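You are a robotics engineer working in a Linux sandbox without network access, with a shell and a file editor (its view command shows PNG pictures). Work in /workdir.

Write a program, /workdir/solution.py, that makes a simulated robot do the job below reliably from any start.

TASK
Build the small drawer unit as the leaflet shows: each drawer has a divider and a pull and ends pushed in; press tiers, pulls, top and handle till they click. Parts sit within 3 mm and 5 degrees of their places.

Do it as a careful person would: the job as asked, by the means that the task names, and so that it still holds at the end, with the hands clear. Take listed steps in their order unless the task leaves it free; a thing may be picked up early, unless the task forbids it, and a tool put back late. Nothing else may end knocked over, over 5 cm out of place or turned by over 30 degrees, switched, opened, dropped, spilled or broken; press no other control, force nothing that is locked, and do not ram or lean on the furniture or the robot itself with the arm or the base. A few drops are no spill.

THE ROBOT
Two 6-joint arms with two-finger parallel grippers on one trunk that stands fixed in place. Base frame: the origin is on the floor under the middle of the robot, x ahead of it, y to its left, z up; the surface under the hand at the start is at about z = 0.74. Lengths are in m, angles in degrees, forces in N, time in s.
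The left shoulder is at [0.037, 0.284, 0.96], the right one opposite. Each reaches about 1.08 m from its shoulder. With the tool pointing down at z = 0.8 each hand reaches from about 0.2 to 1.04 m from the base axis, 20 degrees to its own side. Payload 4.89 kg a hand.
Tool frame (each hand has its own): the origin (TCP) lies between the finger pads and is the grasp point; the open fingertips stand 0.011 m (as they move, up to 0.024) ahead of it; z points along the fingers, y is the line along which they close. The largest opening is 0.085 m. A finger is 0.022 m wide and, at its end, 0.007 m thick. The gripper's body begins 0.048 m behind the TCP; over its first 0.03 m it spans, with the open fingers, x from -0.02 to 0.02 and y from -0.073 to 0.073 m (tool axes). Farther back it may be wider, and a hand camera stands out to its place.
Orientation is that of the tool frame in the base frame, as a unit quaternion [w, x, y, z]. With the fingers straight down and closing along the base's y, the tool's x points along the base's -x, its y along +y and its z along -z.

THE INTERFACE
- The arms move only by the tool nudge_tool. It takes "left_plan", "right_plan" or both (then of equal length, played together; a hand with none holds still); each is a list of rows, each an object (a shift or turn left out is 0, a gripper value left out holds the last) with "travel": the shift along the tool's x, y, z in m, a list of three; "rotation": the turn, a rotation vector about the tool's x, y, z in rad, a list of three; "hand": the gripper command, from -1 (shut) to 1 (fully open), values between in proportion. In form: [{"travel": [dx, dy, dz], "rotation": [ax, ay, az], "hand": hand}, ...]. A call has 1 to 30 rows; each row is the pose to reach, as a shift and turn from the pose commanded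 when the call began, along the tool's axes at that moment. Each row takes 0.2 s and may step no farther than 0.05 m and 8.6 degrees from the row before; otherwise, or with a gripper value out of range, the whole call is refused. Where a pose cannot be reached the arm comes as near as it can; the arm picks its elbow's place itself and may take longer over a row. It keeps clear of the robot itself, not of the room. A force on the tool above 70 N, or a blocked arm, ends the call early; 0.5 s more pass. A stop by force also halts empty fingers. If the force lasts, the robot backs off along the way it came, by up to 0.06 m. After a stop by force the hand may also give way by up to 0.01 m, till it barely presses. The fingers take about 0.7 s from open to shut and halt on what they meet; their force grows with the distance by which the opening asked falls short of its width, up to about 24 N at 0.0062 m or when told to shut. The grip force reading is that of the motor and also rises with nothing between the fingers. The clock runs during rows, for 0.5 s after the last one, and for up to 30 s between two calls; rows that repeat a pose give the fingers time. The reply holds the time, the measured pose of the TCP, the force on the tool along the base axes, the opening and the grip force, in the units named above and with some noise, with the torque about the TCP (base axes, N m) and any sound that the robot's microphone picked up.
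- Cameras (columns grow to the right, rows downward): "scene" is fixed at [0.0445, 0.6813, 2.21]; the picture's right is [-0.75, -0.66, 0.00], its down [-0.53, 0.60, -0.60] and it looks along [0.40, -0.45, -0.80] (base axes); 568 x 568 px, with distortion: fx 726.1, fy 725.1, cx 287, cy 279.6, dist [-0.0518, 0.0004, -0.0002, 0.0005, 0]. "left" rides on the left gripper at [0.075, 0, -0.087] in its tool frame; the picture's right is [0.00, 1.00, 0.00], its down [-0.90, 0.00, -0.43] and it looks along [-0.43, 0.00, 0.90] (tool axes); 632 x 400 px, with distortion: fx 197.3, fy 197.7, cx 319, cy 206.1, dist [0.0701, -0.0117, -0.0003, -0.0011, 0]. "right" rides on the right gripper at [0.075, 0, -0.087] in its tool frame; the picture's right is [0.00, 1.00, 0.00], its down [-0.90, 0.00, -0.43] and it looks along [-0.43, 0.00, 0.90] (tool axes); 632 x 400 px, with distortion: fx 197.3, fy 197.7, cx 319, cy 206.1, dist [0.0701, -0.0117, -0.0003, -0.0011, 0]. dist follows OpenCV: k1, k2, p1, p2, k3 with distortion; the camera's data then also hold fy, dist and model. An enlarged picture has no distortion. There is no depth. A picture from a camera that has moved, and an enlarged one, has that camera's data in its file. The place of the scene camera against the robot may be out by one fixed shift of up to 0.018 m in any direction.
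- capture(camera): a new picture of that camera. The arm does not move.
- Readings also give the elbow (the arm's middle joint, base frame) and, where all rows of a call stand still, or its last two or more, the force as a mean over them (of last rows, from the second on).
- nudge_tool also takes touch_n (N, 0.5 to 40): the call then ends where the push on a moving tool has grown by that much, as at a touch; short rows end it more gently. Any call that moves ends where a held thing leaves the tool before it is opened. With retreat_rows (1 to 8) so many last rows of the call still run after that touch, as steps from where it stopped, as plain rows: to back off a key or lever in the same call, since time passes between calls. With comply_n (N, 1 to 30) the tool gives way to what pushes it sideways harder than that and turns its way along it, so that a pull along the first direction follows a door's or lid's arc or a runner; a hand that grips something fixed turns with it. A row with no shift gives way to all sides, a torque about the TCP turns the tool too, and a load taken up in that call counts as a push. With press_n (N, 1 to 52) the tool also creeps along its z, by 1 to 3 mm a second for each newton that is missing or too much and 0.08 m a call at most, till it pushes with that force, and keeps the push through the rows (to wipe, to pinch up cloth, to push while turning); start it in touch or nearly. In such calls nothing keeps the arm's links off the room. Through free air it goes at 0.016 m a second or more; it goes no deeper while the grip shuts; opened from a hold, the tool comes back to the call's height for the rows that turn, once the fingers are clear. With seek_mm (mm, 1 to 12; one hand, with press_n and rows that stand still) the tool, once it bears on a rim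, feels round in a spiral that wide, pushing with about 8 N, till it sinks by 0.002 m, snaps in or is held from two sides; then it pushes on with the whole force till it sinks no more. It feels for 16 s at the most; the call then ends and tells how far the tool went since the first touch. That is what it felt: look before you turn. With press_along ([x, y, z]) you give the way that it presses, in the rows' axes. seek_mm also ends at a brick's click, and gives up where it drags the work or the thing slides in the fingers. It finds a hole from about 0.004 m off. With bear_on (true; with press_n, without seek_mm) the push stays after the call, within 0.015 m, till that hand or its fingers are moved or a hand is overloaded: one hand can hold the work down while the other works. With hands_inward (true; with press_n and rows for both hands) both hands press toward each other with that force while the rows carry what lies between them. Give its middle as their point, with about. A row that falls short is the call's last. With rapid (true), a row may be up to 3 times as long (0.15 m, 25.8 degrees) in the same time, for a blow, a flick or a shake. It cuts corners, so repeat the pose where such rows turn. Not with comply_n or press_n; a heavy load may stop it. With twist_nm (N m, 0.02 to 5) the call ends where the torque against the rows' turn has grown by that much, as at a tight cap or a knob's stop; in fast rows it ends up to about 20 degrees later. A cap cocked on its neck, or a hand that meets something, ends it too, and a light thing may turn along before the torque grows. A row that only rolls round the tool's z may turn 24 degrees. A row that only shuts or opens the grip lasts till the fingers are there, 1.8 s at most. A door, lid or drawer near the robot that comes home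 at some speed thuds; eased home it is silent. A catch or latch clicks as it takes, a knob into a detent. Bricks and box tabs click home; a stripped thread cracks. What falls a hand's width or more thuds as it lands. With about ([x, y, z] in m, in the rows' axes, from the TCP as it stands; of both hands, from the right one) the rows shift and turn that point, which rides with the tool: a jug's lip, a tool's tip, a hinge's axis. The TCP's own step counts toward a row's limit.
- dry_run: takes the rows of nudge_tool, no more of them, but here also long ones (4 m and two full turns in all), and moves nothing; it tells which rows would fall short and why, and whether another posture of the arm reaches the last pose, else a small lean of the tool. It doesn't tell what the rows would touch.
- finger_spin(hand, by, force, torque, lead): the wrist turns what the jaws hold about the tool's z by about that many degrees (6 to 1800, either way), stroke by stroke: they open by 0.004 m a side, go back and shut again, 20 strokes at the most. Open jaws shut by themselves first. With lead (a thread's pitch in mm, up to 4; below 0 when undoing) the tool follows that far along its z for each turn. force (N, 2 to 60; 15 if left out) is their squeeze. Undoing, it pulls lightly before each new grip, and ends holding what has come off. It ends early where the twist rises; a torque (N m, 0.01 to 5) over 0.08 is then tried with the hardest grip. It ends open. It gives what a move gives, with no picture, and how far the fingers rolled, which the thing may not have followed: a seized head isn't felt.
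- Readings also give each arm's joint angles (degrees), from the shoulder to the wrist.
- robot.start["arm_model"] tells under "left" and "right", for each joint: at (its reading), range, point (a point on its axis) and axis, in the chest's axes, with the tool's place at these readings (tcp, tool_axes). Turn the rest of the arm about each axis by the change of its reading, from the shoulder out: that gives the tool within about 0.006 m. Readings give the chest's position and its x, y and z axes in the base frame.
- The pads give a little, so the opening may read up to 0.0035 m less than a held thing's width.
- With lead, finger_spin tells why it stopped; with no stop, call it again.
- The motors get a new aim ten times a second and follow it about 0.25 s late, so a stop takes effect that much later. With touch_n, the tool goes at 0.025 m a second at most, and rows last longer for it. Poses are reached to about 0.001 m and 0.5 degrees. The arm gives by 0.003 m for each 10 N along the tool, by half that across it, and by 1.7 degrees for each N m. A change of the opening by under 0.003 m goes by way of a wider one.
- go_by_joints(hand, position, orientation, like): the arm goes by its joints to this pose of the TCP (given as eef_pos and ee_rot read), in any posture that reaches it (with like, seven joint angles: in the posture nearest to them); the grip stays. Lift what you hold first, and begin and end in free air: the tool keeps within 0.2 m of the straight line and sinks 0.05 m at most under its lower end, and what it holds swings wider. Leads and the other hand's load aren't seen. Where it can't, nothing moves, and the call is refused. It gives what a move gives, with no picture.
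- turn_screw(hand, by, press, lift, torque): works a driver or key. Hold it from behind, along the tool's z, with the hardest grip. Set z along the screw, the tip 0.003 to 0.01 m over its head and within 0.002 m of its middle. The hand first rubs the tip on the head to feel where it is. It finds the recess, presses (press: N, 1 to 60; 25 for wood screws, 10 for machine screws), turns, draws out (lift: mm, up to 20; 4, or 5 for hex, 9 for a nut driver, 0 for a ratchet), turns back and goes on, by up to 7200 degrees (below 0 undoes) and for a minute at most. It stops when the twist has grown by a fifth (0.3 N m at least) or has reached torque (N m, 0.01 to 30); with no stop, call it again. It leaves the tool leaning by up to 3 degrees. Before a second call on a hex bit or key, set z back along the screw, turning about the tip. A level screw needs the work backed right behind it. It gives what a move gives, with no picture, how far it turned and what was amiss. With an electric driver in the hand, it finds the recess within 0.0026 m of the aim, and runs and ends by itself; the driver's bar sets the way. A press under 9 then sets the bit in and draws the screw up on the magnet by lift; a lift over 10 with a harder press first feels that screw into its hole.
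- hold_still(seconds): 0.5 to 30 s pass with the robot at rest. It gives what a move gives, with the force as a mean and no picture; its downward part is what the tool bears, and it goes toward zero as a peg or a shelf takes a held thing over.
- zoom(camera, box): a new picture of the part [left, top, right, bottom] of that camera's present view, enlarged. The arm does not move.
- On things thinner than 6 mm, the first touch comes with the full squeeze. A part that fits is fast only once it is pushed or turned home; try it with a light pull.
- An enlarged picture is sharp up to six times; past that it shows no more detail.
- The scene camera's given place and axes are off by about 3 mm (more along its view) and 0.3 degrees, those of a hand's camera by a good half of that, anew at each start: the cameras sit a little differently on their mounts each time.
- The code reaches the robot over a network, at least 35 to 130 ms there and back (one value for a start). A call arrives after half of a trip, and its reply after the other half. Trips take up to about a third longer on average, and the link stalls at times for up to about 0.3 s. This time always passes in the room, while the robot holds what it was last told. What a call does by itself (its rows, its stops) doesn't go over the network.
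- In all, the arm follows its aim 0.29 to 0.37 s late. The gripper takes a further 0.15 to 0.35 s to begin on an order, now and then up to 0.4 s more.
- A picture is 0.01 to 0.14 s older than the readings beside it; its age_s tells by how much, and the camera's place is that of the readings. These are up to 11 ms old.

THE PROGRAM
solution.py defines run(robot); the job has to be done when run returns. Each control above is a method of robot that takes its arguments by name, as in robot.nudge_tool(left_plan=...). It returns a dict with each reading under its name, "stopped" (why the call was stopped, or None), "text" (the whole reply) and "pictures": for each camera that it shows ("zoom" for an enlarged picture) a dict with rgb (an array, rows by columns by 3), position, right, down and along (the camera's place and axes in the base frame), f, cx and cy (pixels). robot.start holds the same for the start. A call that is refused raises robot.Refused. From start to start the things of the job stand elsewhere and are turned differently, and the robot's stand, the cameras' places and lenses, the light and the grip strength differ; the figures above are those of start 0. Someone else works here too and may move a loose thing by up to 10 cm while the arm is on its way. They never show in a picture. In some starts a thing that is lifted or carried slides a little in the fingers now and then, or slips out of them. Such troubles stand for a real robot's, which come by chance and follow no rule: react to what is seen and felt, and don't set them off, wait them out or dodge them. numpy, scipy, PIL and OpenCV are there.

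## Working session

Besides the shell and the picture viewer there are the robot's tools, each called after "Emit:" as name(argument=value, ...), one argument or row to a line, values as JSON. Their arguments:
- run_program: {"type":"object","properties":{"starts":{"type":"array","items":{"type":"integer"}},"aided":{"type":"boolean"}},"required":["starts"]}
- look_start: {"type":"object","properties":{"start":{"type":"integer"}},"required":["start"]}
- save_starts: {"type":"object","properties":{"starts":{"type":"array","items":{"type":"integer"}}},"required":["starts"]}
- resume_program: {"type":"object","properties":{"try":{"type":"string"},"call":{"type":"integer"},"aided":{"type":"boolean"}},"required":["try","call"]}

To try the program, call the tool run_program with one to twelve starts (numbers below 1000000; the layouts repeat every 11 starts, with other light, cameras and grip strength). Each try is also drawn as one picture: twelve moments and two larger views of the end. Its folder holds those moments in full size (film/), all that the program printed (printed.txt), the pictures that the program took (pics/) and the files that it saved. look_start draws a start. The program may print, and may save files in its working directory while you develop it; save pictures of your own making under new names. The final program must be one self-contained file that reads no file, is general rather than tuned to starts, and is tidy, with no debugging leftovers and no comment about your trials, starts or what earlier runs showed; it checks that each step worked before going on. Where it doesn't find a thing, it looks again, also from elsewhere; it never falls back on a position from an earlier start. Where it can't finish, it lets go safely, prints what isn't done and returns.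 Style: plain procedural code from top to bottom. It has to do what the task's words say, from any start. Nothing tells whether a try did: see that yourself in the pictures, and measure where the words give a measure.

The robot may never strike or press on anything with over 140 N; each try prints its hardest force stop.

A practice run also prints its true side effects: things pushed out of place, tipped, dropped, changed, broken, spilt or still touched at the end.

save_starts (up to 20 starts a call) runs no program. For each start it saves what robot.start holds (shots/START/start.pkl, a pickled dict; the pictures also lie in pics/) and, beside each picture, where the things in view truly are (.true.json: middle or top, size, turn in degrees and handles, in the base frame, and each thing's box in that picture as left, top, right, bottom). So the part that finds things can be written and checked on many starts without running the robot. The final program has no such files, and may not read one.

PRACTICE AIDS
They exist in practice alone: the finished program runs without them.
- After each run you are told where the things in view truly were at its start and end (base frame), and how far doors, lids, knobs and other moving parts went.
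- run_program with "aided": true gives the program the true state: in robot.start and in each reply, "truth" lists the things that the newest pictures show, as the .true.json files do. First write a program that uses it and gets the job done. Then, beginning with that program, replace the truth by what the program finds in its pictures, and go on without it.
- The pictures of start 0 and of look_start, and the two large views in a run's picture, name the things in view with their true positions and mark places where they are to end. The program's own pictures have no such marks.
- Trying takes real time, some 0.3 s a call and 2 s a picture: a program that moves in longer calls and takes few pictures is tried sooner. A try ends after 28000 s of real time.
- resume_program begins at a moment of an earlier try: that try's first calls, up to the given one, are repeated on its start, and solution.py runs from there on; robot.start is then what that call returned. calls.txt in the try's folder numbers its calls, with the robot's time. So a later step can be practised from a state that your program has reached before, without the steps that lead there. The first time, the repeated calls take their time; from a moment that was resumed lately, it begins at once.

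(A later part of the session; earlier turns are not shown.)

```bash
cd /workdir && cat dev/p4_find.py dev/p5_job.py | head -c 29900
```

```text
# -------------------------------------------------------------- the survey

# Stops of both hands: x, the left and the right y, height, yaw and tilt.
SURVEYS = (
    [(0.775, 0.36, -0.16, 0.28, 0, 0), (0.895, 0.36, -0.16, 0.28, 0, 15),
     (0.895, 0.1, -0.42, 0.28, 0, 15), (0.775, 0.1, -0.42, 0.28, 0, 0)],
    [(0.72, 0.05, -0.52, 0.27, -30, 0), (0.88, 0.2, -0.52, 0.27, 0, 20),
     (0.86, 0.24, -0.29, 0.27, -60, 0), (0.72, 0.24, -0.29, 0.27, 60, 0)])
CLOSE_VIEWS = [(0.76, 0.2, -0.26, 0.16, -115, 0), (0.78, 0.2, -0.26, 0.17, 0, 10), (0.76, 0.22, -0.28, 0.16, 115, 0)]


def list_parts():
    for colour in ("grey", "yellow", "purple"):
        new_part(colour + " tier", "tier", colour)
    new_part("top tray", "tray", "white")
    for kind, colour in (("drawer", "white"), ("pull", "teal")):
        for number in (1, 2, 3):
            new_part("%s %d" % (kind, number), kind, colour)
    rack = new_part("rack", "rack", "wood")
    for slot in range(3):
        mount(new_part("divider %d" % (slot + 1), "divider", "grey"), rack, pose((0, 0.035 * slot, 0.006)))
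    new_part("handle", "handle", "grey")


def overview(stops):
    """Both hands take a picture at each stop."""
    pictures = []
    for x, left_y, right_y, height, yaw, tilt in stops:
        goals = {hand: pose((x, y, world["table"] + height), tool_axes(yaw * SIDE[hand], tilt))
                 for hand, y in zip(HANDS, (left_y, right_y))}
        paths = {hand: sweep(hand, world["aim"][hand], goal) for hand, goal in goals.items()}
        if play({hand: path + path[-1:] for hand, path in paths.items()}) and world["reply"]["stopped"]:
            raise RuntimeError("the hands were stopped during the survey")
        for hand in HANDS:
            lens = world["lens"][hand]
            pictures.append(snap(hand, (lens["cx"] - 190, 0, lens["cx"] + 190, 240)))
    return pictures


def find(part, pictures):
    """Looks for an upright part, with all that rests on it."""
    rack, last = named("rack"), part["last"]
    if part["placed"]:
        top = max((copy for copy in with_riders(part, np.eye(4)) if copy["kind"] in HOLLOW),
                  key=lambda copy: copy["pose"][2, 3])
        tops = proposals(top, pictures, world["table"] + top["pose"][2, 3], (last[:3, 3], 0.15), 8)
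        poses = [min((place @ pose(axes=turn(UP, yaw)) @ inverse(top["pose"]) for yaw in (0, 180)),
                     key=lambda each: apart(last, each)[1]) for place in tops]
    elif part["kind"] == "handle" and rack["pose"] is not None:
        holes = rack["pose"] @ pose((0, 0.107, 0.007))
        poses = [holes] + proposals(part, pictures, world["table"] + 0.016, (holes[:3, 3], 0.06), 8)
    else:
        poses = proposals(part, pictures, world["table"], ((0.9, 0.0), 1.0), 12)
    place, quality = best_pose(part, pictures, poses)
    if quality > 0.2:
        put(part, place)


def confirm(part, pictures):
    """Checks that a part, and what lies loose on it, is about where it was; if not, it is lost."""
    place, quality = best_pose(part, pictures, [part["pose"]])
    if quality < 0.2:
        return lose(part)
    put(part, place)
    if part["base"] is not None:
        part["seat"] = inverse(part["base"]["pose"]) @ place


# ------------------------------------------------------------- fallen parts

LOOK_ALIKES = ({"white", "grey"}, {"hand", "grey"}, {"hand", "white"}, {"wood", "yellow"})


def paint(image, picture, frame, boxes, value):
    """Fills the outlines of the boxes, a little grown."""
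    boxes = boxes + 0.002 * np.tile((-1, 1), 3)
    corners = boxes[:, [(x, y, z) for x in (0, 1) for y in (2, 3) for z in (4, 5)]]
    for spots in np.clip(8 * pixels(picture, carry(frame, corners)), -1e6, 1e6).astype(np.int32):
        cv2.fillConvexPoly(image, cv2.convexHull(spots), value, shift=3)


def evidence(picture, part):
    """A half-size picture: 1 where only the part explains a colour, -1 where it isn't, 0 where it may hide."""
    bare, other_colour, like_colour, white_floor, grey_ground = range(5)
    blocks = []
    for frame, boxes, _, colour in covers_in(picture, [part]):
        alike = colour == part["colour"] or {colour, part["colour"]} in LOOK_ALIKES
        for box in boxes:
            floor = min(box[1] - box[0], box[3] - box[2]) > 0.07 and box[5] < 0.02 and frame[2, 2] > 0.99
            label = like_colour if alike else bare if floor else other_colour
            if floor and (colour, part["colour"]) == ("white", "grey"):
                label = white_floor
            if (colour, part["colour"]) == ("grey", "white"):
                label = grey_ground
            blocks.append((carry(frame, box.reshape(3, 2).T)[:, 2].max(), frame, box, label))
    labels = np.zeros(picture["rgb"].shape[:2], np.uint8)
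    for _, frame, box, label in sorted(blocks, key=lambda block: block[0]):
        paint(labels, picture, frame, box[None], label)
    shown, light = 2 * colour_mask(picture, part["colour"]) - 1, tints(picture)[..., 2]
    lit = cv2.dilate(light * (labels == white_floor), np.ones((int(0.15 * picture["f"]),) * 2, np.uint8))
    values = np.choose(labels, [shown, np.maximum(shown, 0), 0 * shown, np.clip((lit - light - 0.5) / 0.25, -1, 1),
                                np.maximum(shown, 0) * (1 - colour_mask(picture, "grey"))])
    return {"hand": picture["hand"], "tools": picture["tools"], "rgb": cv2.pyrDown(values),
            "f": picture["f"] / 2, "cx": picture["cx"] / 2, "cy": picture["cy"] / 2}


def new_edges(picture, part):
    """The edges that no known thing explains, at half size: a smooth field of twice the angle across them."""
    dx, dy = (cv2.Sobel(shades(picture), -1, *way) / 4 for way in ((1, 0), (0, 1)))
    slope = np.sqrt((dx * dx + dy * dy).sum(2)) + 1e-6
    sharp = np.clip((slope - cv2.GaussianBlur(slope, (0, 0), 2.5)) / 0.04, 0, 1)
    field = np.dstack([(dx * dx - dy * dy).sum(2), 2 * (dx * dy).sum(2)]) * (sharp / slope ** 2)[..., None]
    for other in others_than(part):
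        for spot in edge_samples([other], np.eye(4), picture, 1)[1]:
            cv2.circle(field, (round(spot[0]), round(spot[1])), 4, (0, 0), -1)
    for frame, boxes, _, _ in covers_in(picture, world["parts"]):
        paint(field, picture, frame, boxes, (0, 0))
    return sum(weight * cv2.GaussianBlur(cv2.pyrDown(field), (0, 0), blur) for weight, blur in ((1.3, 1.0), (3.5, 4.0)))


def gap_to_all(points, part):
    """How far points are from whatever the part could rest on."""
    return np.minimum(np.minimum(points[:, 2] - world["table"], gap_to_room(points) + 0.008),
                      gap_to_parts(points, others_than(part), 0.08))


def likely_spots(part, views):
    """Points at which all views show the part's colour, the likeliest first: near the way that it was carried."""
    size = np.linalg.norm(part["shape"]["high"] - part["shape"]["low"])
    heights, levels = np.arange(0.003, 0.2, 0.007), []
    for height in heights:
        ground = table_grid(MAP_STEP, height)
        total, count = 0, 0
        for view in views:
            spots = pixels(view, ground)
            total, count = total + in_frame(view, spots) * sample(view["rgb"], spots), count + in_frame(view, spots)
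        level = (world["margin"] > 0) * np.maximum(0, total / (count + 1)) ** 2
        points = ground[level > 0]
        supported, free = gap_to_all(points, part) < size / 3, gap_to_room(points) > size / 12 - 0.009
        level[level > 0] *= supported * np.where(free, 1, 0.1)
        levels.append(level)
    field = ndimage.gaussian_filter(np.dstack(levels), (size / 6 / MAP_STEP, size / 6 / MAP_STEP, 0.8))
    if part["last"] is not None:
        trail = np.linspace(part["taken_at"], carry(part["last"], part["shape"]["middle"]), 20)
        away = np.linalg.norm((ground[:, :, None] - trail)[..., :2], axis=3).min(2)
        field *= 0.15 + 0.85 * np.exp(-(away[..., None] / 0.1) ** 2)
    found = []
    while len(found) < 4 and field.max() > 0.002:
        i, j, k = np.unravel_index(field.argmax(), field.shape)
        found.append(table_grid(MAP_STEP, heights[k])[i, j])
        field[np.linalg.norm((ground - found[-1])[..., :2], axis=2) < size / 2 + 0.02] = 0
    return found


def likeness(part, views, axes, middles):
    """How well the part, in each of many poses, covers what the views show of its colour and of new edges."""
    shape = part["shape"]
    skin, points, ahead = (middles[:, None] + (each - shape["middle"]) @ axes.transpose(0, 2, 1) for each in (
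        shape["probes"], shape["points"][:70], shape["points"][:70] + MM * shape["along"][:70]))
    total = -100 * np.maximum(0, world["table"] - skin[..., 2].min(1))
    for view in views:
        spots = pixels(view, points)
        dx, dy = np.moveaxis(pixels(view, ahead) - spots, -1, 0)
        even, odd = np.moveaxis(sample(view["edges"], spots), -1, 0)
        edges = (even * (dy * dy - dx * dx) - odd * 2 * dx * dy) / (dx * dx + dy * dy + 0.05)
        total += (sample(view["rgb"], pixels(view, skin)) + 1.5 * in_frame(view, spots) * edges).mean(1) / len(views)
    return total


def match_colour(part, views, spot):
    """Unlike poses near the spot, some level and some in any turn, at which the part suits the views best."""
    shape, rng = part["shape"], world["rng"]
    level = [turn(UP, yaw) @ turn(axis, angle) for yaw in range(0, 360, 6)
             for axis, angle in (((1, 0, 0), 0), ((1, 0, 0), 90), ((1, 0, 0), 180), ((1, 0, 0), 270), ((0, 1, 0), 90))]
    found = []
    for axes, freedom in ((np.array(level), UP), (Rotation.random(900, 0).as_matrix(), np.ones(3))):
        middles, best = np.tile(spot, (len(axes), 1)), np.full(len(axes), -np.inf)
        for scale in np.geomspace(1, 0.1, 130):
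            steps = scale * rng.standard_normal((len(axes), 6)) * (rng.random((len(axes), 6)) < 0.5)
            turned = Rotation.from_rotvec(0.25 * freedom * steps[:, 3:]).as_matrix() @ axes
            moved = middles + (0.005 + 0.06 * shape["high"][0]) * steps[:, :3]
            tried = likeness(part, views, turned, moved)
            better = tried > best
            axes[better], middles[better], best[better] = turned[better], moved[better], tried[better]
            keep = np.argsort(-best)[:max(100, int(0.98 * len(axes)))]
            axes, middles, best = axes[keep], middles[keep], best[keep]
        unlike = []
        for each, middle in zip(axes, middles):
            if all(np.abs((each * other[:3, :3]).sum(0)).min() < 0.97 for other in unlike):
                unlike.append(pose(middle - each @ shape["middle"], each))
        found += unlike[:5]
    return found


def fit_freely(part, pictures, poses):
    """Of the poses and their half turns, each fitted in every way, the one that explains most edges, and its fit."""
    def fitted(place, shift, swing, rough):
        result = fit_at(part, place, pictures, [shift] * 3 + [swing] * 3, rough)
        return result["move"] @ place, result

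    def half_turns(place):
        return [place] + [spun(place, carry(place, part["shape"]["middle"]), axis, 180) for axis in place[:3, :3].T]

    def worst_first(options):
        return sorted(options, key=lambda option: option[1]["gain"])

    swing = 5 if part["kind"] == "pull" else 3
    ranked = worst_first(fitted(each, 3, swing, True) for place in poses for each in half_turns(place))
    best = worst_first(fitted(place, 1.5, swing / 2, False) for place, _ in ranked[-4:])[-1]
    return worst_first(fitted(place, 1.5, swing / 2, False) for place in half_turns(best[0]))[-1]


def look_around(part, spot):
    """Pictures of a spot from four sides."""
    marker, pictures = dict(part, pose=pose(spot - part["shape"]["middle"])), []
    for _ in range(4):
        options = [(viewpoint(hand, [marker], pictures), hand) for hand in HANDS]
        if any(view for view, _ in options):
            (_, tool), hand = min((option for option in options if option[0]), key=lambda option: option[0][0])
            travel(hand, tool)
            pictures.append(look(hand, [marker], 0.045))
    return pictures


def recognise(part, spot, pictures, far_views):
    """Notes how the part lies, and in which other part if any, if the pictures show it near the spot."""
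    views = [dict(evidence(picture, part), edges=new_edges(picture, part)) for picture in pictures]
    spot = next((each for each in likely_spots(part, views + far_views) if np.linalg.norm(each - spot) < 0.08), spot)
    place, result = fit_freely(part, pictures, match_colour(part, views, spot))
    if (not is_sound(result, 0.52) or not -0.012 < gap_to_all(carry(place, part["shape"]["skin"]), part).min() < 0.006
            or likeness(part, views, place[None, :3, :3], carry(place, [part["shape"]["middle"]])) < 0.7):
        return
    if part["kind"] == "divider" and place[2, 2] < 0:
        place = spun(place, carry(place, part["shape"]["middle"]), place[:3, 0], 180)
    part["astray"] = True
    put(part, place)
    for other in sorted(others_than(part), key=lambda other: other["pose"][2, 3]):
        inside = np.abs(carry(inverse(other["pose"]), centre_of(part))[:2]) < 0.9 * other["shape"]["high"][:2]
        if other["kind"] in HOLLOW and inside.all() and other["pose"][2, 3] < centre_of(part)[2] - 0.002:
            mount(part, other, inverse(other["pose"]) @ place)


def hunt(part, pictures):
    """Looks closely wherever a missing part's colour shows; the part may lie in any way."""
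    far_views = [evidence(picture, part) for picture in pictures]
    for spot in likely_spots(part, far_views):
        if part["pose"] is None:
            recognise(part, spot, look_around(part, spot), far_views)


def survey():
    """Finds out where every part is, looking from more places if one is missing. Returns the pictures."""
    pictures = overview(SURVEYS[0])
    if not world["tint"]:
        learn_table_tint(pictures)
        outline_table(pictures)
    for part in mounted_on(None):
        if part["pose"] is not None and not holder_of(part):
            confirm(part, pictures)
    for stops in ([], SURVEYS[1]):
        missing = [part for part in mounted_on(None) if part["pose"] is None and not part["astray"]]
        pictures += overview(stops) if missing else []
        for part in missing:
            find(part, pictures)
    for part in mounted_on(None):
        if part["placed"] and part["pose"] is None:
            put(part, part["last"])
    for part in others_than():
        if part["base"] is not None and not part["placed"]:
            confirm(part, pictures)
    return pictures
# ------------------------------------------------------- picking and putting

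def refit_in_hand(hand, pictures):
    """Finds how the held part really sits: it may slide and turn along the pads, but hardly across them."""
    part, tool, pads = world["held"][hand], tool_at(hand), pose(0.014 * UP)
    slide = unscrew(inverse(pads) @ part["grip"] @ part["grasp"]["tool"] @ pads) * (1, 0, 1, 0, 1, 0)
    part["pose"] = tool @ pads @ screw(slide) @ inverse(part["grasp"]["tool"] @ pads)
    sag = 0.25 if part["kind"] == "divider" else 1
    result = fit([part], pictures, tool @ pads, (1.2, 0.3 * sag, 1.2, sag, 2.5, 0.7 * sag))
    for shift, swing in ((5, 10), (10, 20)):
        if result["edges"] < 0.55:
            wider = fit([part], pictures, tool @ pads, (shift, 0.4 * sag, shift, 2 * sag, swing, 1.5 * sag))
            result = wider if wider["edges"] > result["edges"] + 0.02 else result
    if not is_sound(result):
        raise RuntimeError("the %s is not seen in the fingers" % part["name"])
    part["pose"] = result["move"] @ part["pose"]
    part["grip"] = inverse(tool) @ part["pose"]


def check_front(hand, pictures):
    """Makes sure, before it goes in, that the held part's front is where it was thought to be."""
    part = world["held"][hand]
    about = pose(axes=turn(UP, 180))
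    same, other = (fit([dict(part, pose=place)], pictures, place, (0.6, 0.6, 0.6, 0.3, 0.3, 0.3))["quality"]
                   for place in (part["pose"], part["pose"] @ about))
    if other > 1.04 * same:
        part.update(pose=part["pose"] @ about, grip=part["grip"] @ about,
                    grasp=dict(part["grasp"], tool=about @ part["grasp"]["tool"]))
        raise RuntimeError("the %s faces the other way" % part["name"])


def guide(hand, places, step=0.003, **options):
    """Takes the held part through the places."""
    path = [world["aim"][hand]]
    for place in places:
        path += straight(path[-1], place @ inverse(world["held"][hand]["grip"]), step, 700 * step)
    return play({hand: path[1:]}, **options)


def fingers_hold(hand, grasp):
    return max(0.0007, grasp["width"] - 0.0045) < opening_of(hand) < grasp["width"] + 0.003


def close_on(hand, part, grasp):
    set_fingers(hand, 0)
    if not fingers_hold(hand, grasp):
        set_fingers(hand, grasp["opening"])
        raise RuntimeError("the fingers did not close on the %s" % part["name"])
    part.update(base=None, astray=False, grip=inverse(grasp["tool"]), grasp=grasp, taken_at=centre_of(part))
    world["held"] = {each: part if each == hand else None for each in HANDS}


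def pick_up(part, plan):
    """Takes a part and lifts it. For one that lies flat, the fingertips first feel for what it lies on."""
    hand, grasp, thought = plan["hand"], plan["grasp"], part["pose"]
    travel(hand, lifted(part, thought, thought @ grasp["tool"]), grasp["opening"])
    if not follow(part, [look(hand, [part], 0.02)]):
        raise RuntimeError("the %s is not where it was" % part["name"])
    distance, angle = apart(thought, part["pose"])
    if distance > 0.006 or angle > 5:
        raise RuntimeError("the %s has been moved" % part["name"])
    tool, heights = part["pose"] @ grasp["tool"], carry(part["pose"], part["shape"]["corners"])[:, 2]
    top, flat = lifted(part, part["pose"], tool), lies_flat(part)
    path = straight(world["aim"][hand], top) + straight(top, tool, 0.005)
    if flat:
        path += straight(tool, shifted(tool, -0.007 * UP), 0.001)
    if play({hand: path}, touch_n=3 if flat else 5):
        if not flat or apart(tool_at(hand), tool)[0] > 0.008:
            raise RuntimeError("the fingers met something on their way to the %s" % part["name"])
        go(hand, shifted(world["aim"][hand], 1.2 * MM * UP))
    if flat:
        tool = world["aim"][hand]
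        grasp = dict(grasp, tool=inverse(part["pose"]) @ tool)
    close_on(hand, part, grasp)
    clear = shifted(tool, UP * 0.016)
    above = within_reach(hand, shifted(tool, UP * max(0.045, world["table"] + 0.066 - heights.min())))
    if play({hand: straight(tool, clear, 0.004) + straight(clear, above, 0.02)}):
        raise RuntimeError("the %s could not be lifted" % part["name"])


def let_go(hand):
    part = world["held"][hand]
    if np.linalg.norm(force_on(hand)) > 2.5:
        go(hand, tool_at(hand), 0.004)
    world["held"][hand] = None
    set_fingers(hand, max(part["grasp"]["opening"], min(FULL_OPENING, opening_of(hand) + 0.008)))
    if go(hand, within_reach(hand, lifted(part, part["pose"], world["aim"][hand])), 0.01):
        raise RuntimeError("the hand could not draw back from the %s" % part["name"])


def hand_over(part, plan):
    """Passes a part from one hand to the other in the air."""
    giver, second = plan["hand"], plan["second"]
    taker = OTHER[giver]
    if not holder_of(part):
        pick_up(part, plan)
    first, offer = part["grasp"], plan["place"] @ inverse(part["grip"])
    travel(giver, offer)
    travel(taker, plan["place"] @ second["tool"] @ pose(-0.15 * UP), second["opening"])
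    if apart(world["aim"][giver], offer)[0] > 0.01 or go(taker, world["aim"][taker] @ pose(0.08 * UP), 0.02):
        raise RuntimeError("the hands could not meet")
    refit_in_hand(giver, [look(hand, [part]) for hand in HANDS])
    tool = part["pose"] @ second["tool"]
    near = tool @ pose(-0.05 * UP)
    if (not hands_fit(part, dict(first, tool=inverse(part["grip"])), second, 0.003)
            or play({taker: straight(world["aim"][taker], near, 0.01) + straight(near, tool, 0.004)}, touch_n=4)):
        go(taker, tool @ pose(-0.15 * UP), 0.02)
        raise RuntimeError("the other hand does not get at the %s" % part["name"])
    close_on(taker, part, second)
    set_fingers(giver, first["opening"])
    if any(go(hand, world["aim"][hand] @ pose(-0.1 * UP), 0.01) for hand in (giver, taker)):
        raise RuntimeError("the hands could not part")


def set_down(part, plan):
    """Takes a part to its place on the table."""
    hand, place = plan["hand"], plan["place"]
    if not holder_of(part):
        pick_up(part, plan)
    travel(hand, shifted(place, 0.066 * UP) @ inverse(part["grip"]))
    refit_in_hand(hand, [look(hand, [part])])
    guide(hand, [shifted(place, 0.062 * UP)], 0.01)
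    guide(hand, [shifted(place, -0.004 * UP)], 0.004, touch_n=3)
    if abs(part["pose"][2, 3] - place[2, 3]) > 0.006:
        raise RuntimeError("the %s met something above the table" % part["name"])
    let_go(hand)
    part.update(pose=place, astray=place[2, 2] < 0.99)
    if not follow(part, [look(hand, [part])]):
        raise RuntimeError("the %s does not stand where it was put" % part["name"])


# ------------------------------------------------------------ making room

def outline(shape, place, border=0.0):
    return cv2.convexHull(carry(place, widened(shape, border))[:, :2].astype(np.float32))


def overlap(first, second):
    return cv2.intersectConvexConvex(first, second)[0] > 1e-7


def site_outline(site):
    """The unit's ground, with the room in front that the first drawer needs."""
    corners = carry(site, [(x, y, 0) for x in (-0.07, 0.07) for y in (-0.125, 0.077)])
    return cv2.convexHull(corners[:, :2].astype(np.float32))


def free_places(part):
    """Places for the part on the table, off the building site and away from fallen parts, the best first."""
    site = named("grey tier")["pose"] if named("grey tier")["placed"] else world.get("site")
    shape = part["shape"]
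    taken = [outline(other["shape"], other["pose"], 0.04 * other["astray"]) for other in others_than(part)]
    taken += [] if site is None else [site_outline(site)]
    grid = table_grid(0.015, 0).reshape(-1, 3)
    reach = np.min([np.linalg.norm(grid[:, :2] - world["arms"][hand]["base"][:2], axis=1) for hand in HANDS], axis=0)
    half = (shape["high"] - shape["low"])[:2].min() / 2
    good = (table_margin(grid) > half + 0.025) & (gap_to_room(grid + 0.01 * UP) > half + 0.01) & (reach < 1.04)
    good &= gap_to_parts(grid + 0.002 * UP, others_than(part), 0.1) > half + 0.012
    costs = 25 * np.maximum(0, reach - 0.84) + 3 * np.linalg.norm(grid - part["pose"][:3, 3], axis=1)
    options, turns = [], [(yaw, turn(UP, yaw)) for yaw in range(0, 360, 30)]
    for index, (yaw, axes) in itertools.product(np.flatnonzero(good)[np.argsort(costs[good])], turns):
        place = pose(grid[index], axes)
        corners, rim = carry(place, shape["corners"]), outline(shape, place, 0.014)
        margin = table_margin(corners).min()
        if margin > 0.02 and gap_to_room(corners).min() > 0.012 and not any(overlap(rim, other) for other in taken):
            rims = [outline(shape, place, border) for border in (0.025, 0.04)]
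            options.append((costs[index] + 0.25 * sum(overlap(each, other) for each in rims for other in taken)
                            + 20 * max(0, 0.06 - margin) + abs(wrapped(yaw - yaw_of(part["pose"]))) / 300, place))
        if len(options) > 4800:
            break
    return sorted(options, key=lambda option: option[0])


def as_it_lies(part):
    """The part's pose, turned as it is now, on a level at zero."""
    place = pose(axes=part["pose"][:3, :3]) @ pose(-part["shape"]["middle"])
    return shifted(place, -carry(place, part["shape"]["skin"])[:, 2].min() * UP)


def plan_parking(part, then=lambda moved: True, lie=np.eye(4)):
    """A move that sets a part on a free place on the table, one at which then(part) holds, or None."""
    if part["kind"] not in STEADY and lie[2, 2] > 0.99:
        return None
    options = [(cost, place @ lie) for cost, place in free_places(part)]
    for _ in range(12):
        places, costs = [place for _, place in options[:400]], [2 * cost for cost, _ in options[:400]]
        plan = places and plan_move(part, places, extra=costs, rescue=part["astray"])
        if not plan:
            options = options[400:]
        elif then(dict(part, pose=plan["place"], astray=False)):
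            return plan
        else:
            options = [(cost, place) for cost, place in options
                       if apart(place, plan["place"])[0] > 0.04 or apart(place, plan["place"])[1] > 45]
    return None


def lay_down(hand):
    """Lowers what a hand holds, however it hangs, onto a free place if one is in reach, and lets go."""
    part, tool = world["held"][hand], world["aim"][hand]
    hanging = centre_of(part)[2] - carry(part["pose"], part["shape"]["corners"])[:, 2].min()
    for _, place in free_places(dict(part, shape=SHAPES["tray"])) + free_places(part):
        over = shifted(tool, place[:3, 3] + (hanging + 0.07) * UP - centre_of(part))
        if (np.isfinite(strain(hand, over) + strain(hand, shifted(over, -0.07 * UP)))
                and clearance(over, opening_of(hand), others_than(part), part) > 0.008):
            travel(hand, over)
            break
    go(hand, shifted(world["aim"][hand], (world["table"] + hanging - centre_of(part)[2] - 0.02) * UP), 0.005, touch_n=3)
    part["astray"] = True
    let_go(hand)
    lose(part)


def in_the_way(site):
    return [part for part in others_than(named("grey tier"), *world["held"].values())
            if not part["placed"] and part["kind"] in STEADY and part["base"] is None
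            and overlap(outline(part["shape"], part["pose"]), site_outline(site))]


def choose_site():
    """Where to build: near both arms, away from the table's edge, with few parts in the way."""
    rack, options = named("rack"), []
    for x in np.arange(0.66, 0.851, 0.01):
        for y in np.arange(-0.12, 0.121, 0.01):
            site = upright(x, y, world["table"], -90)
            corners = carry(site, SHAPES["tier"]["corners"])
            far = max(np.linalg.norm(site[:2, 3] - world["arms"][hand]["base"][:2]) for hand in HANDS)
            margin = table_margin(corners).min()
            at_rack = rack["pose"] is not None and overlap(
                outline(rack["shape"], rack["pose"], 0.02), site_outline(site))
            if margin > 0.03 and far < 0.89 and gap_to_room(corners).min() > 0.02 and not at_rack:
                options.append((len(in_the_way(site)) + 20 * max(0, far - 0.81) + 20 * max(0, 0.08 - margin), site))
    if not options:
        raise RuntimeError("there is no room to build")
    return min(options, key=lambda option: option[0])[1]
```

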